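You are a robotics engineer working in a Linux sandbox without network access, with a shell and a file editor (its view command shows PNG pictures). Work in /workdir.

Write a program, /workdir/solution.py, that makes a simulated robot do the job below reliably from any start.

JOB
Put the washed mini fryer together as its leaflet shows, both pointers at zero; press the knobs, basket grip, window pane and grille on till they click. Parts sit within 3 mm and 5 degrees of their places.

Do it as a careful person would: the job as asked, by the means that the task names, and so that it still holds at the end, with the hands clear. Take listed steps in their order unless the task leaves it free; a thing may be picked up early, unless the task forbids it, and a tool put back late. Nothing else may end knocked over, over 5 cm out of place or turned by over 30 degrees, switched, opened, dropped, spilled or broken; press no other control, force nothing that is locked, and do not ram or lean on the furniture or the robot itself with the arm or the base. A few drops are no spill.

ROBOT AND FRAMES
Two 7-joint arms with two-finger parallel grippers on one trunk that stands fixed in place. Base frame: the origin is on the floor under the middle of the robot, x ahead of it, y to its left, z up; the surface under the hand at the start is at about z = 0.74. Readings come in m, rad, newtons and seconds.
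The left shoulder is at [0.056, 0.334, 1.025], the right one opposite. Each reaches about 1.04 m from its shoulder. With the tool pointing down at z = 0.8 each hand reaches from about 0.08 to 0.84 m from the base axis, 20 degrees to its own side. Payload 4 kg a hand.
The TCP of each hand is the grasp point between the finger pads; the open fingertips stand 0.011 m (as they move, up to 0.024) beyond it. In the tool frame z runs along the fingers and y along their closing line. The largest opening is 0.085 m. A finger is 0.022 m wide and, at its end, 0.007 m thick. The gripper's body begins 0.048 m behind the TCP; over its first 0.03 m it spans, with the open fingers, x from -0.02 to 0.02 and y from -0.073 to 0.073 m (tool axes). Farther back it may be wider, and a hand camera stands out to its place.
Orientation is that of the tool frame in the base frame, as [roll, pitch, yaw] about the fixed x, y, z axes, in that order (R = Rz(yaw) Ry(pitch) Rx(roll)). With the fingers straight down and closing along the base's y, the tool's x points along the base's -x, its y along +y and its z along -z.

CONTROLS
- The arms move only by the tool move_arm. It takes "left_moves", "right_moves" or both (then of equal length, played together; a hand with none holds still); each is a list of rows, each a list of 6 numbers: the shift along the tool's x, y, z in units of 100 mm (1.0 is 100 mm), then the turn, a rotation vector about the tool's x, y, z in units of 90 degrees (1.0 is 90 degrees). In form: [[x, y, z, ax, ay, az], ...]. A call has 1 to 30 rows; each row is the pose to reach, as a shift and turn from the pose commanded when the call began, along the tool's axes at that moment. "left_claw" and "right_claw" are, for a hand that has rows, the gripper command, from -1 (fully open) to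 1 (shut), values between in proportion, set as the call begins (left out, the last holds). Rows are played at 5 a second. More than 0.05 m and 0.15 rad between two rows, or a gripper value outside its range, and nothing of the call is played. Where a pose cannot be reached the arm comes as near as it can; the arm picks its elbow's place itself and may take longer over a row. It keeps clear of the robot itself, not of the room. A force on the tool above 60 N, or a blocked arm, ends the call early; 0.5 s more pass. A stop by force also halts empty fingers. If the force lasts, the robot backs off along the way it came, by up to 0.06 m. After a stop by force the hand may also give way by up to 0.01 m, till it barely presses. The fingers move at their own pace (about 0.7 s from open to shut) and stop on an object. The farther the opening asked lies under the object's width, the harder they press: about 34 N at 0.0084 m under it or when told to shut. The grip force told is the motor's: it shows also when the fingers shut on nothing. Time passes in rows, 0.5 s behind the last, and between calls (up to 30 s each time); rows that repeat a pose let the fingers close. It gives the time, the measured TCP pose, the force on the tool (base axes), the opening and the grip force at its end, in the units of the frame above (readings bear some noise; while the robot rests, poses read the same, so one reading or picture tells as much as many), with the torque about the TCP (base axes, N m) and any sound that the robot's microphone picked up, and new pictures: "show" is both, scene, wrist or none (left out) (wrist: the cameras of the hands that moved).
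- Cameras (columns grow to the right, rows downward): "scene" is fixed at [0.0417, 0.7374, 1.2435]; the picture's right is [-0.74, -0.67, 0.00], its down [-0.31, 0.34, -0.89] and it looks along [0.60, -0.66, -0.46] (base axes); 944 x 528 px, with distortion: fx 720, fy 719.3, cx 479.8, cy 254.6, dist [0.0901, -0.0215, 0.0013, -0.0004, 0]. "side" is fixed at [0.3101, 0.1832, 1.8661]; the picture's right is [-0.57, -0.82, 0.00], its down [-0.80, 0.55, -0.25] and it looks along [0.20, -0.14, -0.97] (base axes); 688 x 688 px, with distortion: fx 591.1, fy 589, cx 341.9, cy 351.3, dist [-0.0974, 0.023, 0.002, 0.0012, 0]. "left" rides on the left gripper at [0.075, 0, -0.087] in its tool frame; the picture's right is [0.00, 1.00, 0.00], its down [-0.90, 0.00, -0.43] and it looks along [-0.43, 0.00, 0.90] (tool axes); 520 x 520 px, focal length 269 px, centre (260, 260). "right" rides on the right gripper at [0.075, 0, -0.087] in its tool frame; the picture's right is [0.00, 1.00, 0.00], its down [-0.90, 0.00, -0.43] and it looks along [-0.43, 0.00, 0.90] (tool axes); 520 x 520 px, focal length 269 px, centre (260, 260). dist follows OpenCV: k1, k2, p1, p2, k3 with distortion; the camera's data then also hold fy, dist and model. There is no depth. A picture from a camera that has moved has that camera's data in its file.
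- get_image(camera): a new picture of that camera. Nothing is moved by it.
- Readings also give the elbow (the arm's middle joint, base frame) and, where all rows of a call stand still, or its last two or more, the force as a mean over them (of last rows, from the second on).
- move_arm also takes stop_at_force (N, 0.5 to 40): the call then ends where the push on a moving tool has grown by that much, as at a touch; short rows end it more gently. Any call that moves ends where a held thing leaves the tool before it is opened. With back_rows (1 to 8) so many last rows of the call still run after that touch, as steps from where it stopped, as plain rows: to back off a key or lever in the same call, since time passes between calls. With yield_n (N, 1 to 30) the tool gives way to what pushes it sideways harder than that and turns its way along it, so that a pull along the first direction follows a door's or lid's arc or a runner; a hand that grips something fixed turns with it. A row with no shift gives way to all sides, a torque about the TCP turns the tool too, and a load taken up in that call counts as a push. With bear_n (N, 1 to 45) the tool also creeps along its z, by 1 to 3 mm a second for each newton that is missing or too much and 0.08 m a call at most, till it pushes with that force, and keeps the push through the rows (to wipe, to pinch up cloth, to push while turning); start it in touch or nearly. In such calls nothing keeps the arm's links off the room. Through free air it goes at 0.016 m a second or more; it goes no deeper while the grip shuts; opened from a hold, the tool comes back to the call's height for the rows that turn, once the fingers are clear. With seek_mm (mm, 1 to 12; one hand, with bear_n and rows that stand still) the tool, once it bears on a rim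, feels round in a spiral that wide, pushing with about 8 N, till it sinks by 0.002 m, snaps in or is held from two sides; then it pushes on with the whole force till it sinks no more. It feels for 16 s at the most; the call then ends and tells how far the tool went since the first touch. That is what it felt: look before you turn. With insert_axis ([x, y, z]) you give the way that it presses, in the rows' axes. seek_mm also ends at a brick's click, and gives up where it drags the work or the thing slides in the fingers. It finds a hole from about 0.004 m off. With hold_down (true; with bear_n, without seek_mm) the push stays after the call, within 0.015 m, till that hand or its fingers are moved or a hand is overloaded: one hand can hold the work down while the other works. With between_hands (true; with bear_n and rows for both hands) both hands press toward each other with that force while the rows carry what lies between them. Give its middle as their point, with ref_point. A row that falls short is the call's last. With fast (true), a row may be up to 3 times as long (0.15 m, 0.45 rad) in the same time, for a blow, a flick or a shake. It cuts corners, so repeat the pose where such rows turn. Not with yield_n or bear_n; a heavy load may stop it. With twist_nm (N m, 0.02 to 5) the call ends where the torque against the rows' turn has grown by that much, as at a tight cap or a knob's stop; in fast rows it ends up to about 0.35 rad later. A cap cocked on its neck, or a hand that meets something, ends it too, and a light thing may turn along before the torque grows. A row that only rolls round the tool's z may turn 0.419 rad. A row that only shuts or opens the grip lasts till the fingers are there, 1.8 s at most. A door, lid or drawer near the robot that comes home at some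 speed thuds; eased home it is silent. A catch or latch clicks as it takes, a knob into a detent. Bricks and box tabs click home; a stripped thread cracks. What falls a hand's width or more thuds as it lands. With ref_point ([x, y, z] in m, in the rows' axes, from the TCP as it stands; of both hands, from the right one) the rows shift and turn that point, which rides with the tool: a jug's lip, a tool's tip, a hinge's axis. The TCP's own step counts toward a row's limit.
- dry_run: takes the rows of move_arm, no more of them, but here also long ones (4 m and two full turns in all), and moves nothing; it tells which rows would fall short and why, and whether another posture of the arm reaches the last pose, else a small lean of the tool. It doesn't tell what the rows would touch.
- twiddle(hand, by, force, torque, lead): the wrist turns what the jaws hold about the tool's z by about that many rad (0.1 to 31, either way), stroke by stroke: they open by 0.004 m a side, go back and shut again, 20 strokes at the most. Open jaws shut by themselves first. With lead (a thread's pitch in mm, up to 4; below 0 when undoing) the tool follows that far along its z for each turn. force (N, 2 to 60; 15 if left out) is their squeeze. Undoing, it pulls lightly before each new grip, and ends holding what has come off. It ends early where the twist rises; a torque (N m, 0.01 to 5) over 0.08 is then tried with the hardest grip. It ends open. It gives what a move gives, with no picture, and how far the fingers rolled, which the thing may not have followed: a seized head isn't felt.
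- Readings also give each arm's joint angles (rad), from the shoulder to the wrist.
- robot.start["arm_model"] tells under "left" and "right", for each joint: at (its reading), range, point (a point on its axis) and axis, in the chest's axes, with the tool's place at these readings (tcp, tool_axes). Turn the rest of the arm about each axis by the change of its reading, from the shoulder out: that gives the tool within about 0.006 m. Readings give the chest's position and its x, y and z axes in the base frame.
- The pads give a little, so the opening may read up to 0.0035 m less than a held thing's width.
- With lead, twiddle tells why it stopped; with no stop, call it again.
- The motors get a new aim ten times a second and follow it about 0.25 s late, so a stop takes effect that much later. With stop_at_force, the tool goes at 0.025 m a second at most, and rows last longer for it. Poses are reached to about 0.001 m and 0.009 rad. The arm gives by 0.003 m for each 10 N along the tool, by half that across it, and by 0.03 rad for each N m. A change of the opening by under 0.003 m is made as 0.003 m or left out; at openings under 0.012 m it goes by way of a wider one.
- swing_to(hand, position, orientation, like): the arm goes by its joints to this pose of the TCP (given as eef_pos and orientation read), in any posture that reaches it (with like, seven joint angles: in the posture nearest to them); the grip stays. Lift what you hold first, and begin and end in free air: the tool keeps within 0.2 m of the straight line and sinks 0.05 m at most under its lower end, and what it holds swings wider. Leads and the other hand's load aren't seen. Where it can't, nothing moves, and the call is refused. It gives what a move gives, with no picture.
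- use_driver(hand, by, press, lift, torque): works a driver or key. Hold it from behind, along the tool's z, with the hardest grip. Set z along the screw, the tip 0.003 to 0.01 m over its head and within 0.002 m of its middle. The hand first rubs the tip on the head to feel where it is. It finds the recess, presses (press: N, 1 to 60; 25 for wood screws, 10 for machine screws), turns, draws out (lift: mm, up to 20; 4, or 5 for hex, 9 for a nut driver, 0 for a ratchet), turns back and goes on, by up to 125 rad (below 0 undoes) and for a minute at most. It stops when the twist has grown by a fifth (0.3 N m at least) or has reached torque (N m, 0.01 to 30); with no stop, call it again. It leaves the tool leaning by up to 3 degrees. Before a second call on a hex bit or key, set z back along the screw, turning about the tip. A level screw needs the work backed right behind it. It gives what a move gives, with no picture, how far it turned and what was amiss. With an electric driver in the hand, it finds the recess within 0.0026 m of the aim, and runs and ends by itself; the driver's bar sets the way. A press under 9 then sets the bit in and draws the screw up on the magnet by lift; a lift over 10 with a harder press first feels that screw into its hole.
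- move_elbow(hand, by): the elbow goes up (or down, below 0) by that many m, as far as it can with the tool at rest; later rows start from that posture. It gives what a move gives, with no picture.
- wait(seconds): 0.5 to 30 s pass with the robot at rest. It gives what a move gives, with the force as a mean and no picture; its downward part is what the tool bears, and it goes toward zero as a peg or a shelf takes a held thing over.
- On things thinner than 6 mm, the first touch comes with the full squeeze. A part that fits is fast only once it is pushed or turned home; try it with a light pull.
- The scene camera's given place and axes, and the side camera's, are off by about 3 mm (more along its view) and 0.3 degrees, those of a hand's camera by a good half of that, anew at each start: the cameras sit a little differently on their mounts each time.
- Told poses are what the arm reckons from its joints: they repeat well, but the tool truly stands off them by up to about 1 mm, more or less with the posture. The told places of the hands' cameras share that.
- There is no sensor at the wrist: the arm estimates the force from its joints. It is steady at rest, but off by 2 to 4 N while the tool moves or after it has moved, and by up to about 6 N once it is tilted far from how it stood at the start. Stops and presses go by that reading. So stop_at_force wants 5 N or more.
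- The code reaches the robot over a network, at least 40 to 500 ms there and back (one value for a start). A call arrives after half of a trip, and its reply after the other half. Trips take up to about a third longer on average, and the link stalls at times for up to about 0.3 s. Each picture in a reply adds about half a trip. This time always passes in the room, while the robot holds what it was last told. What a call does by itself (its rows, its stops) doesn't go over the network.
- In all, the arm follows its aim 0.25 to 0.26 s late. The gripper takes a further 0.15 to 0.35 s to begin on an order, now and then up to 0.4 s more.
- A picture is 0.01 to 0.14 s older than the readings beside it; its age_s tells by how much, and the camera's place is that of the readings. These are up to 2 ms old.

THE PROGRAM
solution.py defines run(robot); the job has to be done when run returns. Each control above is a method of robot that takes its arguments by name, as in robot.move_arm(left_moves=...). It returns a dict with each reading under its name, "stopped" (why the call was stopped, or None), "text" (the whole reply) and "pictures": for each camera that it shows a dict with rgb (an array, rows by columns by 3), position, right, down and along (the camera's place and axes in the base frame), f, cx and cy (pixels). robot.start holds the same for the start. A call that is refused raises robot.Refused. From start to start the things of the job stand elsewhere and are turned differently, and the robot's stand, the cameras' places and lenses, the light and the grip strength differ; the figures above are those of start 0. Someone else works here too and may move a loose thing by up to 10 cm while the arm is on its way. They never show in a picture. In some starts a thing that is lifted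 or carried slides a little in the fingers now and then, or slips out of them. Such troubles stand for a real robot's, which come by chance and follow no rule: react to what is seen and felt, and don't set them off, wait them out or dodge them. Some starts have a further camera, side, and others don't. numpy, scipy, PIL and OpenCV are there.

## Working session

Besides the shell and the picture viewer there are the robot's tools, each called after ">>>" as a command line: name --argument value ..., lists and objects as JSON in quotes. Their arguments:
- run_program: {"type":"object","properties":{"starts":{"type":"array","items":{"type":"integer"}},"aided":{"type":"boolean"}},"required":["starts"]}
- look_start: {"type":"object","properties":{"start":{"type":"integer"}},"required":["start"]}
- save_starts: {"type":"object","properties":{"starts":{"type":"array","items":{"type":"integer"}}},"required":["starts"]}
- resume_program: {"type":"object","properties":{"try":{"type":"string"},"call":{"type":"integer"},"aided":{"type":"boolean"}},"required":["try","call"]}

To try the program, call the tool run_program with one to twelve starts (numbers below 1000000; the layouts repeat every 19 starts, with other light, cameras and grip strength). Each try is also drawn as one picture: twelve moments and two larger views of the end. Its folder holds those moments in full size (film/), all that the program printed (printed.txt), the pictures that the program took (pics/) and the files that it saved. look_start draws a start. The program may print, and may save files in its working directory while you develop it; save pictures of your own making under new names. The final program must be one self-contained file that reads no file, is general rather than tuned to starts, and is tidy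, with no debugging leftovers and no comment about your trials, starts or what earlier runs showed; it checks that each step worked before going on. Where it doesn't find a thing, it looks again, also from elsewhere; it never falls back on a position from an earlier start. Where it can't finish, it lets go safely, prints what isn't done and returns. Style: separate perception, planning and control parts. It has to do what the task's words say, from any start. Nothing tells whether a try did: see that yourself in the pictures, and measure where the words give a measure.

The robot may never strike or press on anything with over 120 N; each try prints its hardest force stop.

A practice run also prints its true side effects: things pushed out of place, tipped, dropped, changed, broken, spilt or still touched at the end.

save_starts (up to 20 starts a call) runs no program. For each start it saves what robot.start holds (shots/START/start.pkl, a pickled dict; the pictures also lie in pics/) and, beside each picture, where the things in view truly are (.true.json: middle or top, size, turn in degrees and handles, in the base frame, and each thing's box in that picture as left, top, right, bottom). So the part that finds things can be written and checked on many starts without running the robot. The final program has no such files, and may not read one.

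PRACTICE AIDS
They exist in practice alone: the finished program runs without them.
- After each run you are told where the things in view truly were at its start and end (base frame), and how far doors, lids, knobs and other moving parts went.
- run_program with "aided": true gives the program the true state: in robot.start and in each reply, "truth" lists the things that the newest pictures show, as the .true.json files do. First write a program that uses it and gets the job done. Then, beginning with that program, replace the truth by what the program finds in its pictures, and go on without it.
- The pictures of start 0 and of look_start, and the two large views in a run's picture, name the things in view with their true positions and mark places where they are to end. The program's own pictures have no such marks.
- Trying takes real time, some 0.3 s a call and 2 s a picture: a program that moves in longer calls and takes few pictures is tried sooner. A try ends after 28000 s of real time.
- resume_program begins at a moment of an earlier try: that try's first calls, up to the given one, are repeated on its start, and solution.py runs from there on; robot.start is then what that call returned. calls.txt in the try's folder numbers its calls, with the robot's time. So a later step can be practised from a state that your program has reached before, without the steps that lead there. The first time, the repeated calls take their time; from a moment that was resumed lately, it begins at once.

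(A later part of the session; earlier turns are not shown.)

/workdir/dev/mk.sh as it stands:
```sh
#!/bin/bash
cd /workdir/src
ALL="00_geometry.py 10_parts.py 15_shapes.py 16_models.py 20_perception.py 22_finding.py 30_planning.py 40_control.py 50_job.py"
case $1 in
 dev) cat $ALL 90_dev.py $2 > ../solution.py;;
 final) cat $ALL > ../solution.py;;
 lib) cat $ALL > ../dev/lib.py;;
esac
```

```bash
cd /workdir; cp -r src src_v9; cat src/00_geometry.py src/40_control.py
```

```text
"""Put the mini fryer together, part by part, in the order of its leaflet.

The parts are found in the hand cameras' pictures by fitting models of their edges.  Each is
gripped, checked in the fingers, lowered onto its seat by touch, pressed where it has to click
and then looked at again.  Lengths are in metres, except in the tables of the parts, which are
in millimetres; angles are in degrees.
"""
from dataclasses import dataclass, field, replace
from itertools import islice, product

import cv2
import numpy as np
from scipy import ndimage
from scipy.spatial.transform import Rotation

# ======================================================================================
# Geometry
# ======================================================================================

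MM = 0.001
TABLE = 0.74
UP = np.array([0.0, 0.0, 1.0])
DOWN = np.diag([-1.0, 1.0, -1.0])       # fingers down, the camera on the robot's side


def turn(vector):
    """Rotation matrix of a rotation vector given in degrees."""
    return Rotation.from_rotvec(vector, degrees=True).as_matrix()


def unit(vector):
    return vector / np.linalg.norm(vector)


def frame(position=(0, 0, 0), rotation=np.eye(3)):
    pose = np.eye(4)
    pose[:3, :3], pose[:3, 3] = rotation, position
    return pose


def level(x, y, z, yaw=0.0):
    return frame((x, y, z), turn(UP * yaw))


def inverse(pose):
    return frame(-pose[:3, :3].T @ pose[:3, 3], pose[:3, :3].T)


def carry(pose, points):
    return np.asarray(points) @ pose[:3, :3].T + pose[:3, 3]


def raised(pose, height):
    return frame(UP * height) @ pose


def swung(pose, point, vector):
    """The pose turned about a point by a rotation vector."""
    return frame(point, turn(vector)) @ frame(-point) @ pose


def yaw_of(pose):
    return np.degrees(np.arctan2(pose[1, 0], pose[0, 0]))


def tilt_of(pose):
    return np.degrees(np.arccos(np.clip(pose[2, 2], -1, 1)))


def wrapped(angle, period=360.0):
    return (angle + period / 2) % period - period / 2


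def apart(first, second):
    """Distance and angle between two poses."""
    step = inverse(first) @ second
    return np.linalg.norm(step[:3, 3]), np.degrees(Rotation.from_matrix(step[:3, :3]).magnitude())


def between(first, second, share):
    step = inverse(first) @ second
    vector = Rotation.from_matrix(step[:3, :3]).as_rotvec(degrees=True)
    return first @ frame(step[:3, 3] * share, turn(vector * share))


def tool_axes(spin, lean=(0.0, 0.0)):
    """Axes of a tool spun about the vertical, its fingers leaning out along the vector `lean`."""
    return turn((lean[1], -lean[0], 0.0)) @ turn(UP * spin) @ DOWN


def spin_and_lean(pose):
    """The reverse of tool_axes."""
    along = pose[:3, 2]
    out = np.linalg.norm(along[:2])
    lean = along[:2] / max(out, 1e-9) * np.degrees(np.arctan2(out, -along[2]))
    return yaw_of(turn((-lean[1], lean[0], 0.0)) @ pose[:3, :3] @ DOWN), lean


# ======================================================================================
# The gripper
# ======================================================================================

HANDS = ('left', 'right')
WIDEST = 0.085
FINGER_HALF_WIDTH = 0.011
FINGER_THICKNESS = 0.007
CAMERA_PLACE = np.array([0.075, 0.0, -0.0872])
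CAMERA_AXES = turn((0, -25.5, 0)) @ np.array([[0.0, -1, 0], [1, 0, 0], [0, 0, 1]])


def finger_reach(gap):
    """How far the fingertips stand beyond the TCP; they swing forward as they shut."""
    return np.sqrt(0.0568 ** 2 - (0.03706 - (WIDEST - gap) / 2) ** 2) - 0.03203


def finger_points(gap):
    """Points on the fingers' pads and on the links behind them, in the tool's frame."""
    pads = product((-FINGER_HALF_WIDTH, 0, FINGER_HALF_WIDTH), (0, FINGER_THICKNESS), (0, 0.012, 0.024))
    links = [(x, out, back) for x in (-0.007, 0.007) for out, back in ((0.0095, 0.005), (0.013, 0.015), (0.014, 0.028))]
    return np.array([(x, side * (gap / 2 + out), finger_reach(gap) - back) for x, out, back in (*pads, *links) for side in (-1, 1)])


def body_points(gap):
    """Points on the knuckles, the palm, the camera and the wrist, in the tool's frame."""
    tip, half = finger_reach(gap), gap / 2
    knuckles = [(x, side * y, z) for x in (-0.014, 0.014) for side in (-1, 1) for y, z in (
        (half + 0.016, tip - 0.038), (half + 0.031, tip - 0.050), (0.061 + half / 5, -0.064), (0.068, -0.088))]
    palm = list(product((-0.02, 0, 0.02), (-0.02, 0, 0.02), (-0.05,)))
    fittings = list(product((-0.07, -0.056, 0.06, 0.10), (-0.025, 0, 0.025), (-0.08, -0.125)))
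    wrist = [(radius * np.cos(a), radius * np.sin(a), z) for a in np.radians(range(0, 360, 45))
             for radius, z in ((0.04, -0.08), (0.045, -0.12), (0.05, -0.17), (0.05, -0.24), (0.05, -0.33))]
    return np.array(knuckles + palm + fittings + wrist + [(0.10, 0, -0.16)])


def hand_points(gap):
    return np.vstack([finger_points(gap), body_points(gap)])


# ======================================================================================
# Control
# ======================================================================================

class Setback(Exception):
    """A step didn't come off; the part has to be looked for and tried again."""
    weight = 1          # how many tries it uses up


class NotFound(Setback):
    weight = 5


class Driver:
    """Moves the hands by poses in the base frame and keeps the newest readings."""
    ROWS, ROW_TURN = 30, 7.5

    def __init__(self, robot):
        self.robot = robot
        self.readings = robot.start
        self.aims = {hand: self.pose(hand) for hand in HANDS}
        self.snapped = False

    def pose(self, hand):
        angles = self.readings[hand + '_orientation']
        return frame(self.readings[hand + '_eef_pos'], Rotation.from_euler('xyz', angles).as_matrix())

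    def gap(self, hand):
        return self.readings[hand + '_finger_gap']

    def elbow(self, hand):
        return np.array(self.readings[hand + '_elbow'])

    def call(self, control, **arguments):
        try:
            self.readings = getattr(self.robot, control)(**arguments)
        except self.robot.Refused as refusal:
            raise Setback(f'the robot refused a move ({refusal})') from refusal
        self.snapped |= 'snap' in str(self.readings.get('heard', ''))
        return self.readings['stopped']

    def resync(self, hands):
        for hand in hands:
            self.aims[hand] = self.pose(hand)

    def move(self, paths, step=0.04, gap=None, touch=None):
        """Follow each hand's list of poses; True if they got to the end without a stop."""
        legs = [{hand: self.aims[hand] for hand in paths}] + [dict(zip(paths, poses)) for poses in zip(*paths.values())]
        lengths = [max(max(np.divide(apart(a[hand], b[hand]), (step, self.ROW_TURN))) for hand in paths)
                   for a, b in zip(legs, legs[1:])]
        marks = np.concatenate([[0], np.cumsum(np.maximum(lengths, 1e-6))])
        stations = np.interp(np.linspace(0, marks[-1], 2 + int(marks[-1]))[1:], marks, np.arange(len(legs)))
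        rows = []
        for station in [*stations] + [stations[-1]] * (1 if touch else 2):
            leg = min(int(station), len(legs) - 2)
            rows.append({hand: between(legs[leg][hand], legs[leg + 1][hand], station - leg) for hand in paths})
        for first in range(0, len(rows), self.ROWS):
            batch = rows[first:first + self.ROWS]
            arguments = {'stop_at_force': touch} if touch else {}
            for hand in paths:
                arguments[hand + '_moves'] = [self.row(self.aims[hand], poses[hand]) for poses in batch]
                if gap is not None:
                    arguments[hand + '_claw'] = self.claw(gap)
            if stop := self.call('move_arm', **arguments):
                if 'left the tool' in stop:
                    self.call('wait', seconds=1.0)
                self.resync(paths)
                return False
            self.aims.update(batch[-1])
        if any(apart(self.aims[hand], self.pose(hand))[0] > 0.004 for hand in paths) and not touch:
            self.resync(paths)
        return True

    @staticmethod
    def row(start, goal):
        step = inverse(start) @ goal
        return [*map(float, step[:3, 3] * 10), *map(float, Rotation.from_matrix(step[:3, :3]).as_rotvec(degrees=True) / 90)]

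    @staticmethod
    def claw(gap):
        return float(np.clip(1 - 2 * gap / WIDEST, -1, 1))

    def grip(self, hands, gap):
        arguments = {hand + '_moves': [[0.0] * 6] for hand in hands}
        self.call('move_arm', **arguments, **{hand + '_claw': self.claw(gap) for hand in hands})

    def bear(self, hand, force, seek=None, pull=np.zeros(3)):
        """Press straight down, feeling round for a hole if `seek` (mm) is given or moving sideways by `pull`."""
        start = self.aims[hand]
        shares = np.linspace(0, 1, 5 + int(np.linalg.norm(pull) / 0.008))
        arguments = {hand + '_moves': [self.row(start, frame(pull * share) @ start) for share in shares], 'bear_n': force,
                     'insert_axis': (start[:3, :3].T @ -UP).tolist()}
        self.call('move_arm', **arguments, **({'seek_mm': seek} if seek else {}))
        self.resync([hand])

    def swing(self, hand, tool, joints):
        angles = Rotation.from_matrix(tool[:3, :3]).as_euler('xyz')
        stopped = self.call('swing_to', hand=hand, position=tool[:3, 3].tolist(), orientation=angles.tolist(),
                            like=joints.tolist())
        self.aims[hand] = self.pose(hand) if stopped else tool

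    def photograph(self, hand):
        return self.robot.get_image(camera=hand)['pictures'][hand]
```

```bash
cd /workdir; cat src/30_planning.py
```

```text
# ======================================================================================
# Planning
# ======================================================================================

BACK_WALL, SIDE_WALL = 0.985, -0.53
TOPPLES = 72                            # let go at a smaller tilt than this, a flat part falls onto its underside
FOOD_SIDE, FOOD_HEIGHT = 0.44, 0.04     # trays stand on the table beyond this y


class Arm:
    """What one arm can reach with its elbow up."""
    UPPER, FORE, WRIST, STRETCH = 0.4208, 0.3143, 0.3095, 0.722

    def __init__(self, hand, start):
        self.side = 1 if hand == 'left' else -1
        self.shoulder = np.array(start['chest position']) + (0.056, 0.334 * self.side, 0)
        self.limits = np.array(start['arm_model'][hand]['range'])
        self.home = frame((0.43, 0.35 * self.side, 1.04), tool_axes(180))

    def to_wrist(self, tool):
        return tool[:3, 3] - self.WRIST * tool[:3, 2] - self.shoulder

    def elbow(self, tool):
        span = self.to_wrist(tool)
        length = min(np.linalg.norm(span), self.UPPER + self.FORE - 0.002)
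        out = span / np.linalg.norm(span)
        over = UP - out * out[2]
        along = (self.UPPER ** 2 - self.FORE ** 2 + length ** 2) / (2 * length)
        return self.shoulder + out * along + over / np.linalg.norm(over) * np.sqrt(self.UPPER ** 2 - along ** 2)

    def joints(self, tool):
        upper = (self.elbow(tool) - self.shoulder) / self.UPPER
        fore = self.to_wrist(tool) - upper * self.UPPER
        fore /= np.linalg.norm(fore)
        hinge = np.cross(upper, fore) / np.linalg.norm(np.cross(upper, fore))
        first, second = (np.column_stack([np.cross(hinge, link), hinge, link]) for link in (upper, fore))
        q1, q2, q3 = Rotation.from_matrix(first).as_euler('ZYZ')
        q5, q6, q7 = Rotation.from_matrix(second.T @ tool[:3, :3] @ turn(UP * 180)).as_euler('ZYZ')
        return np.array([-q1, q2, q3, np.arccos(upper @ fore), q5, q6, q7]) * np.tile((self.side, 1), 4)[:7]

    def reaches(self, tool):
        if (not 0.3 < np.linalg.norm(self.to_wrist(tool)) <= self.STRETCH or tool[1, 3] * self.side < -0.2
                or self.elbow(tool)[1] < SIDE_WALL + 0.125):
            return False
        joints = self.joints(tool)
        margin = np.array([0.05, 0.05, 0.05, 0.05, 0.9, 0.08, 0.35])
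        return bool(joints[5] > 0.3 and np.all(joints > self.limits[:, 0] + margin)
                    and np.all(joints < self.limits[:, 1] - margin))

    def drawn_in(self, tool):
        """The level shift that brings a pose within reach."""
        span = self.to_wrist(tool)
        out = np.linalg.norm(span[:2])
        allowed = np.sqrt(max(self.STRETCH ** 2 - span[2] ** 2, 0.04))
        return np.append(span[:2] * min(allowed / out - 1, 0), 0)

    def unwound(self, tool):
        """The tool's spin, counted so that it doesn't pass the stop of the last joint."""
        span = self.to_wrist(tool)
        bearing = np.degrees(np.arctan2(span[1], span[0]))
        return bearing + (spin_and_lean(tool)[0] - bearing) % 360


class Room:
    """The table, the walls and the blocks of some parts, as things to keep clear of."""

    def __init__(self, parts):
        self.parts = [part for part in parts if part.pose is not None]

    def clearance(self, points, table=True):
        x, y, z = points.T
        return min(BACK_WALL - x.max(), y.min() - SIDE_WALL, z.min() - TABLE if table else 1,
                   np.maximum(FOOD_SIDE - y, z - TABLE - FOOD_HEIGHT).min(),
                   *(part.distances(points).min() for part in self.parts))

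    def lift_needed(self, points, margin):
        """How far the points have to be raised to pass over everything."""
        floor = np.where(points[:, 1] > FOOD_SIDE - margin, TABLE + FOOD_HEIGHT, TABLE + 0.01)
        for part in self.parts:
            heading = level(0, 0, 0, yaw_of(part.pose))
            blocks = carry(inverse(heading) @ part.pose, part.kind.corners).reshape(-1, 8, 3)
            least, most = blocks.min(axis=1), blocks.max(axis=1)
            local = carry(inverse(heading), points)[:, None]
            over = np.all(((local > least - margin) & (local < most + margin))[..., :2], axis=2)
            floor = np.maximum(floor, (over * most[:, 2]).max(axis=1))
        return max((floor + margin - points[:, 2]).max(), 0.0)


def plan_route(room, carriers, start, goal, points, via=(), margin=0.02, lowest=0.0):
    """Poses from `start` to `goal` that keep `points`, given in the tool's frame, above everything.

    `carriers` lists the arms that come along, each with its tool's pose in the leading tool's frame.
    """
    arm = carriers[0][0]
    stations = np.array([[*pose[:3, 3], arm.unwound(pose), *spin_and_lean(pose)[1]] for pose in (start, *via, goal)])
    ends, line = stations[[0, -1]], stations[:1]
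    for first, second in zip(stations, stations[1:]):
        steps = 1 + int(max(np.linalg.norm((second - first)[:2]) / 0.015, np.linalg.norm((second - first)[3:]) / 6))
        line = np.vstack([line, np.linspace(first, second, steps + 1)[1:]])
    count = len(line)
    line[:, 2] = max(ends[:, 2].min(), lowest)
    poses = [frame(row[:3], tool_axes(row[3], row[4:])) for row in line]
    for _ in range(3):
        for pose in poses:
            for carrier, offset in carriers:
                pose[:3, 3] += carrier.drawn_in(pose @ offset)
            placed = carry(pose, points)
            pose[:2, 3] += min(BACK_WALL - placed[:, 0].max(), 0), max(SIDE_WALL - placed[:, 1].min(), 0)
        heights = np.array([pose[2, 3] + room.lift_needed(carry(pose, points), margin) for pose in poses])
        heights[[0, -1]] = np.maximum(heights[[0, -1]], ends[:, 2])
        steps = np.maximum(abs(np.arange(count)[:, None] - np.arange(count)) - 1, 0)
        for pose, height in zip(poses, (heights - 0.02 * steps).max(axis=1)):
            pose[2, 3] = height
    return poses + [goal]


def plan_approach(part, goal):
    """Poses by which a part from the table comes to a goal over the fryer from the side, not across the pan."""
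    aside = 0.12 + np.ptp(carry(goal, part.kind.corners)[:, 1]) / 2
    offset = part.pose[1, 3] - goal[1, 3]
    return [frame((0, np.sign(offset) * aside, 0)) @ goal] if abs(offset) > aside and not part.on_fryer else []


def close_up(part):
    """The point to look at and the distance for a close picture of the part."""
    size = np.ptp(part.kind.corners, axis=0)
    return part.middle + UP * 0.3 * size[2], max(0.19, 1.35 * size[:2].max())


def plan_view(room, arms, target, distance, avoid=()):
    """A hand and a pose from which its camera looks down on `target`, as steeply as it can."""
    sight = CAMERA_AXES @ (0, -0.37, 1) / np.hypot(0.37, 1)
    points = hand_points(WIDEST)
    among_things = target[2] < TABLE + 0.035 and distance < 0.3
    options = []
    for hand, spin, slope, way in product(HANDS, (180, 225, 135, 270, 90), (0, 8, 16, 24, 32, 40, 50), (0, 50, -50)):
        out = (target - arms[hand].shoulder)[:2]
        axes = tool_axes(spin, turn(UP * way)[:2, :2] @ unit(out) * slope)
        tool = frame(target - axes @ (sight * distance + CAMERA_PLACE), axes)
        blocked = among_things and room.clearance(target - np.linspace(0.04, distance, 12)[:, None] * (axes @ sight)) < 0.014
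        options.append((slope + abs(spin - 180) / 10 + abs(way) / 2 + 20 * np.linalg.norm(out) + 70 * blocked, hand, tool))
    for _, hand, tool in sorted(options, key=lambda option: option[0]):
        fresh = all(apart(tool, earlier)[1] > 40 for earlier in avoid)
        if fresh and arms[hand].reaches(tool) and room.clearance(carry(tool, points)) > 0.02:
            return hand, tool
    return None


@dataclass
class Hold:
    """A part, the hands that take it, their poses in its frame and the pose that it is to get."""
    part: Part
    hands: tuple
    grasp: Grasp
    tools: tuple
    goal: np.ndarray
    origin: np.ndarray = None
    lifted: bool = False

    def at(self, pose):
        return {hand: pose @ tool for hand, tool in zip(self.hands, self.tools)}

    def above(self, height):
        """The hands' poses over the part, on the steepest way along which the fingers slide onto it."""
        across = (self.part.pose @ self.tools[0])[:3, 1]
        return self.at(frame(unit(UP - across * across[2]) * height) @ self.part.pose)


def coming_down(points):
    """The points together with those that they pass on their way down."""
    return np.vstack([points + UP * height for height in (0, 0.025, 0.05, 0.08, 0.11)])


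def grasp_works(parts, arms, hold, pose, opening, rise, floor=TABLE + 0.0005):
    """Whether the hands can come straight down from `rise` to the part at `pose`."""
    others = [part for part in parts if part is not hold.part]
    at_seat = (hold.grasp.seats and tilt_of(pose) < 10 and abs((pose - hold.part.seat)[:3, 3]).max() < 0.01
               and (pose is hold.goal or not hold.part.kind.flat))
    around_body = Room(others)
    around_fingers = Room([part for part in others if not (at_seat and part.fitted)])
    for hand, tool in hold.at(pose).items():
        if not (arms[hand].reaches(tool) and arms[hand].reaches(raised(tool, rise))):
            return False
        shut = carry(tool, finger_points(hold.grasp.width))
        if (shut[:, 2].min() < floor or around_fingers.clearance(shut, table=False) < 0.0005
                or around_fingers.clearance(coming_down(carry(tool, finger_points(opening))), table=False) < 0.001
                or around_body.clearance(coming_down(carry(tool, body_points(opening)))) < 0.005):
            return False
    return True


def plan_hold(parts, arms, part, pose, goals, seating, grasps=None):
    """The cheapest way to take the part at `pose` and bring it to one of `goals`, or None."""
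    options = []
    for grasp, goal in product(grasps or part.kind.grasps, goals):
        if grasp.seats or not seating:
            turning = abs(wrapped(yaw_of(goal) - yaw_of(pose)))
            for hands in ([HANDS, HANDS[::-1]] if len(grasp.tools) == 2 else [(hand,) for hand in HANDS]):
                hold = Hold(part, hands, grasp, grasp.tools, goal)
                tool = pose @ grasp.tools[0]
                crossing = -100 * sum(arms[hand].side * at[1, 3] for hand, at in hold.at(pose).items())
                facing = 3 * (tool[1, 0] < -0.5) + 8 * (tool[0, 0] < -0.7)
                options.append((grasp.cost + turning / 10 + crossing + facing + part.aversion(tool), hold))
    rise = part.kind.entry * MM + 0.015 if seating else 0.03
    for _, hold in sorted(options, key=lambda option: option[0]):
        crossed = len(hold.hands) == 2 and any(
            tools['left'][1, 3] < tools['right'][1, 3] + 0.09 or tools['left'][0, 0] < 0
            for tools in (hold.at(pose), hold.at(hold.goal)))
        if (not crossed and grasp_works(parts, arms, hold, pose, hold.grasp.opening, 0.04)
                and grasp_works(parts, arms, hold, hold.goal, hold.grasp.width + 0.008, rise, TABLE - 0.004)):
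            return hold
    return None


def bare_spots(parts, part, outline):
    """Poses on the bare table around the fryer where this outline has room, the nearest to the part first."""
    room = Room([other for other in parts if other is not part])
    spots = [level(x, y, TABLE) for x in np.arange(0.34, 0.75, 0.04) for y in np.arange(-0.38, 0.35, 0.04)]
    spots.sort(key=lambda spot: np.linalg.norm((spot[:2, 3] - part.middle[:2])) + abs(spot[0, 3] - 0.52))
    margins = np.array([room.clearance(carry(spot, outline * (1, 1, 0) + UP * 0.003), table=False) for spot in spots])
    return [spot for spot, margin in zip(spots, margins) if margin >= min(0.045, margins.max() - 0.01) > 0]


def plan_regrasp(parts, arms, part):
    """A hold that takes the part to a bare spot from where it can be taken to its seat, or None."""
    yaws = np.arange(0, 360, part.kind.period)
    for spot in bare_spots(parts, part, part.kind.underside)[:20]:
        if plan_hold(parts, arms, part, spot, part.seats(), seating=True):
            hold = plan_hold(parts, arms, part, part.pose, [spot @ level(0, 0, 0, yaw) for yaw in yaws], seating=False)
            if hold:
                return hold
    return None


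def pinching_lines(part):
    """Place, direction, width and depth of the part's fairly level pinching lines; on a flat part, also levelled."""
    for place, direction, width in part.kind.jaws:
        place, across = carry(part.pose, np.array(place) * MM), part.pose[:3, :3] @ direction
        if abs(across[2]) < 0.7:
            yield place, across, width * MM, 0.006
        if part.kind.flat and direction == X and 0.1 < abs(across[2]) < 0.55:
            yield place, unit(across * (1, 1, 0)), width * MM, 0.006 + abs(across[2]) * width * MM / 2


def free_grasps(part):
    """Grasps for a part that lies anyhow: along its pinching lines, rolled about them."""
    lowest = part.corners[:, 2].min()
    floor = lowest + 0.002 if lowest > TABLE + 0.006 else TABLE + 0.0012
    for (place, across, gap, depth), side, roll in product(pinching_lines(part), (1, -1), range(-50, 51, 10)):
        across = side * across
        along = turn(across * roll) @ unit(across * across[2] - UP)
        tool = frame(place + along * (depth - finger_reach(gap)), np.column_stack([np.cross(across, along), across, along]))
        lift = max(floor - carry(tool, finger_points(gap))[:, 2].min(), 0)
        tool = raised(tool, lift)
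        if lift < 0.013 and part.distances(carry(tool, body_points(gap))).min() > 0.003:
            for spare, extra in ((0.018, 0), (0.008, 15), (0.004, 30))[:3 if part.on_fryer else 1]:
                cost = 0.2 * abs(roll) + 20 * abs(across[2]) + extra
                yield Grasp((inverse(part.pose) @ tool,), gap, min(gap + spare, WIDEST), cost, False)


def seat_grasps(part):
    """Grasps through the notches of the well for a part that lies askew in it."""
    for grasp, narrower in product(part.kind.grasps if part.kind.sunken else (), (0, 0.007)):
        grasp = replace(grasp, opening=grasp.opening - narrower, cost=grasp.cost - 10 + 1000 * narrower)
        tool = part.seat @ grasp.tools[0]
        along, across, depth = carry(inverse(tool), part.middle)
        tool = tool @ frame((0, across, 0))
        if (grasp.seats and abs(along) < 0.035 and abs(across) < 0.02 and 0 < finger_reach(grasp.width) - depth < 0.022
                and part.distances(coming_down(carry(tool, finger_points(grasp.opening)))).min() > 0.001):
            yield replace(grasp, tools=(inverse(part.pose) @ tool,))


def plan_turn(parts, arms, part):
    """A hold that lays the part on a bare spot as nearly upright as the wrist allows, or None."""
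    leans = np.array([(roll, slant) for roll in range(-80, 81, 5) for slant in range(-55, 56, 5)
                      if np.hypot(roll / 80, slant / 55) <= 1])
    attitudes = np.array([DOWN @ turn((slant, roll, 0)) for roll, slant in leans])
    options = {}
    for grasp, hand in product([*seat_grasps(part), *free_grasps(part)], HANDS):
        hold = Hold(part, (hand,), grasp, grasp.tools, None)
        if grasp_works(parts, arms, hold, part.pose, grasp.opening, 0.04):
            held = inverse(grasp.tools[0])
            upright = attitudes[:, 2] @ held[:3, 2]
            tilts = np.degrees(np.arccos(np.clip(abs(upright) if part.kind.two_faced else upright, -1, 1)))
            bottoms, hand_bottoms = ((attitudes[:, 2] @ points.T).min(axis=1) for points in (
                carry(held, part.kind.corners), np.vstack([finger_points(grasp.opening), body_points(grasp.opening) + UP * 0.006])))
            drops = np.maximum(bottoms - hand_bottoms + 0.001, 0)
            costs = (tilts + grasp.cost + 0.25 * np.hypot(*leans.T) + 2000 * drops - 30 * arms[hand].side * part.middle[1]
                     + part.aversion(part.pose @ grasp.tools[0]))
            for most in (80, 70, 60, 45, 30):
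                best = np.argmin(costs + 1000 * (np.hypot(*leans.T) > most))
                if drops[best] < 0.012:
                    options[id(grasp), hand, best] = costs[best], hold, attitudes[best] @ held[:3, :3], drops[best]
    spots = bare_spots(parts, part, grid((60, 60), (60, 60), (0, 1)))
    room = Room([other for other in parts if other is not part])
    for _, hold, rotation, drop in sorted(options.values(), key=lambda option: option[0])[:60]:
        arm, start = arms[hold.hands[0]], part.pose @ hold.tools[0]
        lying = raised(part.kind.resting(Rotation.from_matrix(rotation).as_rotvec(degrees=True)), drop)
        for spot in spots[:24:3]:
            goals = [spot @ level(0, 0, 0, yaw) @ lying for yaw in range(0, 360, 30)]
            for hold.goal in sorted(goals, key=lambda goal: abs(arm.unwound(goal @ hold.tools[0]) - arm.unwound(start))):
                if (grasp_works(parts, arms, hold, hold.goal, hold.grasp.opening, 0.04)
                        and room.clearance(carry(hold.goal, part.kind.corners), table=False) > 0.01
                        and passable(arm, start, hold.goal @ hold.tools[0])):
                    return hold
    return None


def plan_righting(parts, arms, part):
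    """A hold that turns the part toward upright or first takes it to where there is room for that, or None."""
    def gains(hold):
        return hold and (not part.kind.flat or part.kind.two_faced or tilt_of(hold.goal) < TOPPLES)

    hold = plan_turn(parts, arms, part)
    if gains(hold) or hold is None:
        return hold
    grasps = [grasp for grasp in free_grasps(part) if grasp.cost < 7]
    lying = level(0, 0, 0, -yaw_of(part.pose)) @ frame(-np.append(part.middle[:2], part.corners[:, 2].min())) @ part.pose
    for spot, yaw in product(bare_spots(parts, part, grid((60, 60), (60, 60), (0, 1)))[::4], range(0, 180, 30)):
        staged = replace(part, pose=spot @ level(0, 0, 0, yaw) @ lying)
        distance, angle = apart(part.turned_like(staged.pose, part.pose), part.pose)
        if (distance > 0.03 or angle > 20) and gains(plan_turn([other for other in parts if other is not part], arms, staged)):
            if move := plan_hold(parts, arms, part, part.pose, part.alike(staged.pose), False, grasps):
                return move
    return hold


def passable(arm, start, goal):
    """Whether the wrist can turn from one pose to the other on the way that a route takes."""
    route = plan_route(Room([]), [(arm, np.eye(4))], raised(start, 0.04), raised(goal, 0.04), np.zeros((1, 3)))
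    return all(arm.reaches(tool) for tool in route[::2])


def roomiest(parts, part, pose):
    """The pose on the table near this one at which the part has the most room."""
    room = Room([other for other in parts if other is not part])
    poses = [frame(shift) @ pose for shift in grid((40, 20), (40, 20), (0, 1))]
    return max(poses, key=lambda other: min(room.clearance(carry(other, part.kind.underside + UP * 0.005), table=False), 0.05)
               - 0.05 * apart(other, pose)[0])


def plan_rake(parts, arms, part):
    """Hand, opening and the two ends of a stroke that draws a flat part nearer with the fingertips."""
    room = Room([other for other in parts if other is not part])
    outline = carry(part.pose, part.kind.underside)
    middle = outline.mean(axis=0)
    facing = wrapped(yaw_of(part.pose), 90)
    options = []
    for hand, share, slope, sideways, gap, stroke in product(
            HANDS, (1.0, 0.6, 0.0), range(10, 56, 5), (0, -10, 10, -20, 20), (0.04, 0.01), (0.09, 0.05)):
        heading = turn(UP * facing * share)
        tip = middle + heading[:, 0] * (((outline - middle) @ heading[:, 0]).max() + 0.012)
        axes = tool_axes(180 + facing * share, heading[:2, :2] @ (slope, sideways))
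        tool = frame(tip - axes[:, 2] * finger_reach(gap), axes)
        tool = raised(tool, part.pose[2, 3] + 0.002 - carry(tool, finger_points(gap))[:, 2].min())
        cost = (slope + 2 * abs(sideways) + 20 * (1 - share) - 400 * gap - 300 * stroke
                - 100 * arms[hand].side * middle[1])
        options.append((cost, hand, gap, tool, -heading[:, 0] * (stroke + 0.012)))
    for _, hand, gap, tool, pull in sorted(options, key=lambda option: option[0]):
        shifts = [frame(pull * share) for share in (0, 0.25, 0.5, 0.75, 1)]
        if (arms[hand].reaches(raised(tool, 0.03)) and all(arms[hand].reaches(shift @ tool) for shift in shifts)
                and all(room.clearance(carry(shift @ tool, hand_points(gap)), table=False) > 0.006 for shift in shifts)
                and all(room.clearance(carry(shift, outline + UP * 0.003), table=False) > 0.004 for shift in shifts[2:])):
            return hand, gap, tool, shifts[-1] @ tool
    return None


def helpful_pulls(room, part):
    """Level shifts that take a part onto a seat that it has just missed, or to where it is easier to take."""
    tall = Room([other for other in room.parts if other.corners[:, 2].max() > TABLE + 0.03])
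    outline = carry(part.pose, part.kind.underside) * (1, 1, 0) + UP * (part.corners[:, 2].min() + 0.003)
    least = min(room.clearance(outline, table=False), 0.005) - 0.001

    def ease(pull):
        place = (part.middle + pull)[:2]
        remote = np.linalg.norm(place - np.clip(place, (0.4, -0.38), (0.7, 0.32)))
        return min(tall.clearance(outline + pull + UP * 0.03, table=False), 0.08) - 0.7 * remote

    strokes = (0.02,) if part.on_fryer else (0.1, 0.05)
    pulls = [turn(UP * heading)[:, 0] * stroke for heading, stroke in product(range(0, 360, 20), strokes)]
    pulls = [pull for pull in pulls if ease(pull) > ease(0 * pull) + 0.01
             and all(room.clearance(outline + pull * share, table=False) > least for share in (0.1, 0.25, 0.5, 0.75, 1))]
    home = (carry(part.seat, part.kind.middle) - part.middle) * (1, 1, 0)
    missed = (part.kind.flat and 0.0015 < np.linalg.norm(home) < 0.04
              and abs(yaw_of(inverse(part.nearest_seat()) @ part.pose)) < 4)
    return [home + 0.001 * unit(home)] * int(missed) + sorted(pulls, key=ease, reverse=True)


def plan_drag(parts, arms, part):
    """Hand, pose and pull with which the shut fingertips, pressed on a part, draw it to a better place."""
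    if part.kind.perch and not (part.upset or part.steady or part.on_fryer):
        return None
    room = Room([other for other in parts if other is not part])
    leans = [np.zeros(2)] + [turn(UP * way)[:2, 0] * slope for slope in range(10, 56, 10) for way in range(0, 360, 30)]
    points = hand_points(0)
    floor = part.middle[2] + 0.004 if part.on_fryer else part.corners[:, 2].min() + 0.002
    for pull in helpful_pulls(room, part):
        along = unit(pull) if part.kind_name == 'knob' else part.pose[:3, int(part.kind.flat)] * (1, 1, 0)
        tip = part.middle + along * (along @ unit(pull)) * min(0.27 * np.ptp(part.corners @ along), np.linalg.norm(pull))
        for lean, hand, spin in product(leans, sorted(HANDS, key=lambda hand: -arms[hand].side * tip[1]), (180, 135, 225, 90, 270)):
            axes = tool_axes(spin, lean)
            tool = frame(tip - axes[:, 2] * finger_reach(0), axes)
            tool = raised(tool, floor - carry(tool, points)[:, 2].min())
            if (lean @ pull[:2] <= 0 and arms[hand].reaches(raised(tool, 0.04)) and arms[hand].reaches(tool)
                    and arms[hand].reaches(frame(pull) @ tool) and carry(tool, body_points(0))[:, 2].min() > TABLE + 0.01
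                    and all(room.clearance(coming_down(carry(tool, points) + pull * share), table=False) > 0.003
                            for share in (0, 0.5, 1))):
                return hand, tool, pull
    return None


def plan_press(parts, arms, part):
    """Hand, opening and pose with which the fingertips rest on top of the part."""
    *top, gap = np.array(part.kind.press) * MM
    room = Room([other for other in parts if other is not part])
    for slope, hand, spin in product((0, 5, 10, 15, 20, 25), HANDS[::-1], ACROSS_X if gap else (180, 270, 90)):
        out = (part.pose[:3, 3] - arms[hand].shoulder)[:2]
        axes = tool_axes(yaw_of(part.pose) + spin, out / np.linalg.norm(out) * slope)
        tool = frame(carry(part.pose, top) - axes[:, 2] * finger_reach(gap), axes)
        tips = carry(tool, finger_points(gap))
        touching = tips[tips[:, 2] < tips[:, 2].min() + 0.001].mean(axis=0)
        tool[:3, 3] += carry(part.pose, top) - touching if not gap else UP * (carry(part.pose, top) - touching)
        if arms[hand].reaches(raised(tool, 0.02)) and room.clearance(carry(tool, body_points(gap))) > 0.005:
            return hand, gap, tool
    return None


def plan_trim(part):
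    """The pose that a fitted knob should be turned to, or the basket's grip be slid to."""
    if part.kind_name == 'knob':
        return part.pose @ level(0, 0, 0, -yaw_of(inverse(part.seat) @ part.pose))
    wanted = part.host.seat @ frame(np.array(part.place) * MM)
    return frame(-(inverse(wanted) @ part.pose)[0, 3] * wanted[:3, 0]) @ part.pose
```

```bash
cd /workdir; bash dev/mk.sh final; python - <<'E'
import ast,re,collections,builtins
src=open('solution.py').read(); t=ast.parse(src)
words=collections.Counter(re.findall(r'[A-Za-z_]\w*',src))
defs=set()
for n in ast.walk(t):
    if isinstance(n,(ast.FunctionDef,ast.ClassDef)): defs.add(n.name)
    if isinstance(n,ast.Name) and isinstance(n.ctx,ast.Store): defs.add(n.id)
    if isinstance(n,ast.arg): defs.add(n.arg)
    if isinstance(n,ast.alias): defs.add((n.asname or n.name).split('.')[0])
    if isinstance(n,ast.Attribute) and isinstance(n.ctx,ast.Store): defs.add(n.attr)
print('once:',[d for d in defs if words[d]<2])
print('undefined:',{n.id for n in ast.walk(t) if isinstance(n,ast.Name) and n.id not in defs and not hasattr(builtins,n.id)})
for f in ast.walk(t):
    if isinstance(f,ast.FunctionDef):
        st={n.id for n in ast.walk(f) if isinstance(n,ast.Name) and isinstance(n.ctx,ast.Store)}|{a.arg for a in f.args.args}
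        ld={n.id for n in ast.walk(f) if isinstance(n,ast.Name) and isinstance(n.ctx,ast.Load)}
        if st-ld-{'_','self'}: print(f.name,st-ld-{'_','self'})
print(len(src.splitlines()),max(map(len,src.splitlines())))
E
```

```text
once: ['field']
undefined: {'setback', 'refusal'}
2214 138
```

```bash
cd /workdir; sed -i 's/from dataclasses import dataclass, field, replace/from dataclasses import dataclass, replace/' src/00_geometry.py; cp src/00_geometry.py src_v9/; bash dev/mk.sh final; python -c "import solution"; rm -rf __pycache__; cp solution.py final_v9.py; md5sum solution.py; tail -5 solution.py
```

```text
d961571f1e7684e576be8fd63639622d  solution.py
        print('Not done: ' + ', '.join(step[0] for step in steps) if steps else 'The fryer is put together.')


def run(robot):
    Assembly(robot).run()
```

>>> run_program --starts '[84,85,86,87,88,89]'

```text
start 84: the program ran to its end; ended at 885 s after 417 calls; force stops 0; side effects: none; picture: runs/028_start84/film.png
truly, at the start (base frame, m): enamel oil pan middle [0.502, 0.145, 0.786], turned -97.0 degrees; heating unit middle [0.603, -0.226, 0.809], turned -90.0 degrees; small mesh basket middle [0.483, 0.337, 0.786], turned -102.0 degrees; mini fryer cover middle [0.478, -0.41, 0.767], turned -85.0 degrees; grease filter pad middle [0.78, 0.246, 0.756], turned -92.0 degrees; charcoal filter pad middle [0.783, 0.361, 0.756], turned -92.0 degrees; pointer knob middle [0.702, 0.158, 0.748], turned -60.0 degrees; pointer knob middle [0.726, 0.104, 0.748], turned -75.0 degrees; basket grip middle [0.682, 0.347, 0.749], turned 177.0 degrees; window pane middle [0.664, -0.422, 0.746], turned -122.0 degrees; vent grille middle [0.88, -0.366, 0.746], turned -57.0 degrees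; mini fryer housing middle [0.603, -0.05, 0.803], turned -90.0 degrees; golden spring roll middle [0.546, 0.495, 0.755], turned -3.0 degrees; golden spring roll middle [0.543, 0.543, 0.755], turned 2.0 degrees; small nugget middle [0.641, 0.503, 0.754], turned 4.0 degrees; golden spring roll middle [0.546, 0.591, 0.755], turned -2.0 degrees
truly, at the end (base frame, m): enamel oil pan middle [0.594, -0.05, 0.817], turned -90.0 degrees; heating unit middle [0.634, -0.051, 0.847], turned -90.0 degrees; small mesh basket middle [0.558, -0.052, 0.835], turned -90.0 degrees; mini fryer cover middle [0.594, -0.049, 0.883], turned -90.0 degrees; grease filter pad middle [0.646, -0.05, 0.881], turned -90.0 degrees; charcoal filter pad middle [0.646, -0.049, 0.888], turned -90.0 degrees; pointer knob middle [0.714, -0.079, 0.917], turned -90.0 degrees; pointer knob middle [0.714, -0.023, 0.917], turned -90.0 degrees; basket grip middle [0.442, -0.051, 0.881], turned -90.0 degrees; window pane middle [0.546, -0.049, 0.881], turned -90.0 degrees; vent grille middle [0.646, -0.049, 0.89], turned -90.0 degrees; golden spring roll middle [0.546, 0.495, 0.755], turned -3.0 degrees; small nugget middle [0.641, 0.503, 0.754], turned 4.0 degrees; draining tray middle [0.61, 0.567, 0.746], turned -90.0 degrees; small nugget middle [0.641, 0.567, 0.754], turned -10.0 degrees; small nugget middle [0.709, 0.503, 0.754], turned -3.0 degrees
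The fryer is put together.

start 85: the program ran to its end; ended at 842 s after 421 calls; force stops 0; side effects: none; picture: runs/028_start85/film.png
truly, at the start (base frame, m): enamel oil pan middle [0.499, 0.157, 0.786], turned -97.0 degrees; heating unit middle [0.545, -0.226, 0.809], turned -90.0 degrees; small mesh basket middle [0.563, 0.341, 0.786], turned -84.0 degrees; mini fryer cover middle [0.523, -0.418, 0.767], turned -81.0 degrees; grease filter pad middle [0.813, 0.261, 0.756], turned -79.0 degrees; charcoal filter pad middle [0.791, 0.374, 0.756], turned -79.0 degrees; pointer knob middle [0.723, 0.168, 0.748], turned -98.0 degrees; pointer knob middle [0.682, 0.094, 0.748], turned -59.0 degrees; basket grip middle [0.659, 0.186, 0.749], turned -158.0 degrees; window pane middle [0.694, -0.45, 0.746], turned -119.0 degrees; vent grille middle [0.708, -0.307, 0.746], turned -96.0 degrees; mini fryer housing middle [0.603, -0.05, 0.803], turned -90.0 degrees; golden spring roll middle [0.546, 0.495, 0.755], turned -3.0 degrees; golden spring roll middle [0.543, 0.543, 0.755], turned 2.0 degrees; small nugget middle [0.641, 0.503, 0.754], turned 4.0 degrees; golden spring roll middle [0.546, 0.591, 0.755], turned -2.0 degrees
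truly, at the end (base frame, m): enamel oil pan middle [0.594, -0.051, 0.817], turned -90.0 degrees; heating unit middle [0.634, -0.05, 0.847], turned -90.0 degrees; small mesh basket middle [0.559, -0.051, 0.835], turned -90.0 degrees; mini fryer cover middle [0.595, -0.051, 0.883], turned -90.0 degrees; grease filter pad middle [0.648, -0.052, 0.881], turned -90.0 degrees; charcoal filter pad middle [0.648, -0.052, 0.888], turned -90.0 degrees; pointer knob middle [0.715, -0.079, 0.917], turned -89.0 degrees; pointer knob middle [0.715, -0.023, 0.917], turned -89.0 degrees; basket grip middle [0.443, -0.051, 0.881], turned -90.0 degrees; window pane middle [0.547, -0.051, 0.881], turned -90.0 degrees; vent grille middle [0.647, -0.052, 0.89], turned -90.0 degrees; golden spring roll middle [0.546, 0.495, 0.755], turned -3.0 degrees; golden spring roll middle [0.543, 0.543, 0.755], turned 2.0 degrees; small nugget middle [0.641, 0.503, 0.754], turned 4.0 degrees; golden spring roll middle [0.546, 0.591, 0.755], turned -2.0 degrees; draining tray middle [0.61, 0.567, 0.746], turned -90.0 degrees
the oil pan is not in the fingers; trying again
the temperature knob has moved; trying again
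The fryer is put together.

start 86: the program ran to its end; ended at 710 s after 363 calls; force stops 0; side effects: none; picture: runs/028_start86/film.png
truly, at the start (base frame, m): enamel oil pan middle [0.552, 0.149, 0.786], turned -97.0 degrees; heating unit middle [0.607, -0.223, 0.809], turned -89.0 degrees; small mesh basket middle [0.503, 0.35, 0.786], turned -79.0 degrees; mini fryer cover middle [0.465, -0.404, 0.767], turned -89.0 degrees; grease filter pad middle [0.779, 0.231, 0.756], turned -87.0 degrees; charcoal filter pad middle [0.773, 0.346, 0.756], turned -87.0 degrees; pointer knob middle [0.697, 0.096, 0.748], turned -116.0 degrees; pointer knob middle [0.768, 0.074, 0.748], turned -94.0 degrees; basket grip middle [0.662, 0.34, 0.749], turned -174.0 degrees; window pane middle [0.692, -0.388, 0.746], turned -106.0 degrees; vent grille middle [0.839, -0.367, 0.746], turned -119.0 degrees; golden spring roll middle [0.546, 0.495, 0.755], turned -3.0 degrees; mini fryer housing middle [0.603, -0.05, 0.803], turned -90.0 degrees; golden spring roll middle [0.543, 0.543, 0.755], turned 2.0 degrees; small nugget middle [0.641, 0.503, 0.754], turned 4.0 degrees; drying board middle [0.776, 0.289, 0.746], turned -87.0 degrees
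truly, at the end (base frame, m): enamel oil pan middle [0.593, -0.049, 0.817], turned -90.0 degrees; heating unit middle [0.634, -0.049, 0.847], turned -90.0 degrees; small mesh basket middle [0.559, -0.049, 0.835], turned -90.0 degrees; mini fryer cover middle [0.594, -0.048, 0.883], turned -90.0 degrees; grease filter pad middle [0.646, -0.049, 0.881], turned -91.0 degrees; charcoal filter pad middle [0.647, -0.048, 0.888], turned -90.0 degrees; pointer knob middle [0.714, -0.078, 0.917], turned -90.0 degrees; pointer knob middle [0.714, -0.022, 0.917], turned -90.0 degrees; basket grip middle [0.443, -0.05, 0.881], turned -90.0 degrees; window pane middle [0.546, -0.048, 0.881], turned -91.0 degrees; vent grille middle [0.646, -0.049, 0.89], turned -91.0 degrees; golden spring roll middle [0.546, 0.495, 0.755], turned -3.0 degrees; golden spring roll middle [0.543, 0.543, 0.755], turned 2.0 degrees; small nugget middle [0.641, 0.503, 0.754], turned 4.0 degrees; golden spring roll middle [0.546, 0.591, 0.755], turned -2.0 degrees; draining tray middle [0.61, 0.567, 0.746], turned -90.0 degrees
The fryer is put together.

start 87: the program ran to its end; ended at 853 s after 374 calls; force stops 0; side effects: none; picture: runs/028_start87/film.png
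truly, at the start (base frame, m): enamel oil pan middle [0.564, 0.15, 0.786], turned -80.0 degrees; heating unit middle [0.598, -0.227, 0.809], turned -86.0 degrees; small mesh basket middle [0.562, 0.357, 0.786], turned -84.0 degrees; mini fryer cover middle [0.534, -0.4, 0.767], turned -89.0 degrees; grease filter pad middle [0.777, 0.234, 0.756], turned -91.0 degrees; charcoal filter pad middle [0.779, 0.349, 0.756], turned -91.0 degrees; pointer knob middle [0.711, 0.215, 0.748], turned -116.0 degrees; pointer knob middle [0.72, 0.073, 0.748], turned -78.0 degrees; basket grip middle [0.701, 0.342, 0.749], turned 178.0 degrees; window pane middle [0.684, -0.384, 0.746], turned -80.0 degrees; vent grille middle [0.775, -0.408, 0.746], turned -74.0 degrees; mini fryer housing middle [0.603, -0.05, 0.803], turned -90.0 degrees; golden spring roll middle [0.546, 0.495, 0.755], turned -3.0 degrees; golden spring roll middle [0.543, 0.543, 0.755], turned 2.0 degrees; small nugget middle [0.641, 0.503, 0.754], turned 4.0 degrees; golden spring roll middle [0.546, 0.591, 0.755], turned -2.0 degrees
truly, at the end (base frame, m): enamel oil pan middle [0.594, -0.05, 0.817], turned -90.0 degrees; heating unit middle [0.634, -0.05, 0.847], turned -90.0 degrees; small mesh basket middle [0.559, -0.051, 0.835], turned -90.0 degrees; mini fryer cover middle [0.594, -0.051, 0.883], turned -90.0 degrees; grease filter pad middle [0.646, -0.051, 0.881], turned -91.0 degrees; charcoal filter pad middle [0.647, -0.05, 0.888], turned -90.0 degrees; pointer knob middle [0.715, -0.078, 0.917], turned -90.0 degrees; pointer knob middle [0.715, -0.022, 0.917], turned -88.0 degrees; basket grip middle [0.443, -0.05, 0.881], turned -90.0 degrees; window pane middle [0.546, -0.05, 0.881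], turned -91.0 degrees; vent grille middle [0.646, -0.051, 0.89], turned -91.0 degrees; golden spring roll middle [0.546, 0.495, 0.755], turned -3.0 degrees; golden spring roll middle [0.543, 0.543, 0.755], turned 2.0 degrees; small nugget middle [0.641, 0.503, 0.754], turned 4.0 degrees; golden spring roll middle [0.546, 0.591, 0.755], turned -2.0 degrees; draining tray middle [0.61, 0.567, 0.746], turned -90.0 degrees
the heating unit has moved; trying again
The fryer is put together.

start 88: the program ran to its end; ended at 828 s after 360 calls; force stops 0; side effects: none; picture: runs/028_start88/film.png
truly, at the start (base frame, m): enamel oil pan middle [0.452, 0.146, 0.786], turned -85.0 degrees; heating unit middle [0.546, -0.225, 0.809], turned -97.0 degrees; small mesh basket middle [0.531, 0.353, 0.786], turned -70.0 degrees; mini fryer cover middle [0.519, -0.42, 0.767], turned -97.0 degrees; grease filter pad middle [0.778, 0.254, 0.756], turned -108.0 degrees; charcoal filter pad middle [0.814, 0.363, 0.756], turned -108.0 degrees; pointer knob middle [0.704, 0.165, 0.748], turned -67.0 degrees; pointer knob middle [0.712, 0.087, 0.748], turned -79.0 degrees; basket grip middle [0.647, 0.192, 0.749], turned -168.0 degrees; window pane middle [0.704, -0.297, 0.746], turned -94.0 degrees; vent grille middle [0.698, -0.449, 0.746], turned -92.0 degrees; mini fryer housing middle [0.603, -0.05, 0.803], turned -90.0 degrees; golden spring roll middle [0.546, 0.495, 0.755], turned -3.0 degrees; golden spring roll middle [0.543, 0.543, 0.755], turned 2.0 degrees; small nugget middle [0.641, 0.503, 0.754], turned 4.0 degrees; golden spring roll middle [0.546, 0.591, 0.755], turned -2.0 degrees
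truly, at the end (base frame, m): enamel oil pan middle [0.594, -0.049, 0.817], turned -90.0 degrees; heating unit middle [0.634, -0.05, 0.847], turned -90.0 degrees; small mesh basket middle [0.56, -0.05, 0.835], turned -90.0 degrees; mini fryer cover middle [0.595, -0.049, 0.883], turned -90.0 degrees; grease filter pad middle [0.647, -0.049, 0.881], turned -90.0 degrees; charcoal filter pad middle [0.648, -0.048, 0.888], turned -90.0 degrees; pointer knob middle [0.715, -0.022, 0.917], turned -89.0 degrees; pointer knob middle [0.715, -0.078, 0.917], turned -88.0 degrees; basket grip middle [0.443, -0.05, 0.881], turned -89.0 degrees; window pane middle [0.547, -0.049, 0.881], turned -90.0 degrees; vent grille middle [0.647, -0.048, 0.89], turned -89.0 degrees; golden spring roll middle [0.546, 0.495, 0.755], turned -3.0 degrees; small nugget middle [0.641, 0.503, 0.754], turned 4.0 degrees; draining tray middle [0.61, 0.567, 0.746], turned -90.0 degrees; small nugget middle [0.641, 0.567, 0.754], turned -10.0 degrees; small nugget middle [0.709, 0.503, 0.754], turned -3.0 degrees
The fryer is put together.

start 89: the program ran to its end; ended at 798 s after 389 calls; force stops 0; side effects: none; picture: runs/028_start89/film.png
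truly, at the start (base frame, m): enamel oil pan middle [0.6, 0.154, 0.786], turned -96.0 degrees; heating unit middle [0.556, -0.231, 0.809], turned -96.0 degrees; small mesh basket middle [0.55, 0.337, 0.786], turned -93.0 degrees; mini fryer cover middle [0.499, -0.395, 0.767], turned -89.0 degrees; grease filter pad middle [0.784, 0.267, 0.756], turned -94.0 degrees; charcoal filter pad middle [0.793, 0.382, 0.756], turned -94.0 degrees; pointer knob middle [0.755, 0.164, 0.748], turned -83.0 degrees; pointer knob middle [0.738, 0.097, 0.748], turned -85.0 degrees; basket grip middle [0.697, 0.311, 0.749], turned 178.0 degrees; window pane middle [0.721, -0.336, 0.746], turned -89.0 degrees; vent grille middle [0.821, -0.369, 0.746], turned -104.0 degrees; mini fryer housing middle [0.603, -0.05, 0.803], turned -90.0 degrees; golden spring roll middle [0.546, 0.495, 0.755], turned -3.0 degrees; small nugget middle [0.641, 0.503, 0.754], turned 4.0 degrees; golden spring roll middle [0.543, 0.543, 0.755], turned 2.0 degrees; mini fryer leaflet middle [0.896, -0.044, 0.873], turned -92.0 degrees
truly, at the end (base frame, m): enamel oil pan middle [0.594, -0.05, 0.817], turned -90.0 degrees; heating unit middle [0.634, -0.051, 0.847], turned -90.0 degrees; small mesh basket middle [0.559, -0.051, 0.835], turned -89.0 degrees; mini fryer cover middle [0.594, -0.05, 0.883], turned -90.0 degrees; grease filter pad middle [0.646, -0.05, 0.881], turned -90.0 degrees; charcoal filter pad middle [0.646, -0.049, 0.888], turned -90.0 degrees; pointer knob middle [0.715, -0.079, 0.917], turned -88.0 degrees; pointer knob middle [0.714, -0.023, 0.917], turned -91.0 degrees; basket grip middle [0.442, -0.052, 0.881], turned -89.0 degrees; window pane middle [0.546, -0.05, 0.881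], turned -90.0 degrees; vent grille middle [0.646, -0.049, 0.89], turned -90.0 degrees; golden spring roll middle [0.546, 0.495, 0.755], turned -3.0 degrees; golden spring roll middle [0.543, 0.543, 0.755], turned 2.0 degrees; small nugget middle [0.641, 0.503, 0.754], turned 4.0 degrees; golden spring roll middle [0.546, 0.591, 0.755], turned -2.0 degrees; draining tray middle [0.61, 0.567, 0.746], turned -90.0 degrees
The fryer is put together.
```

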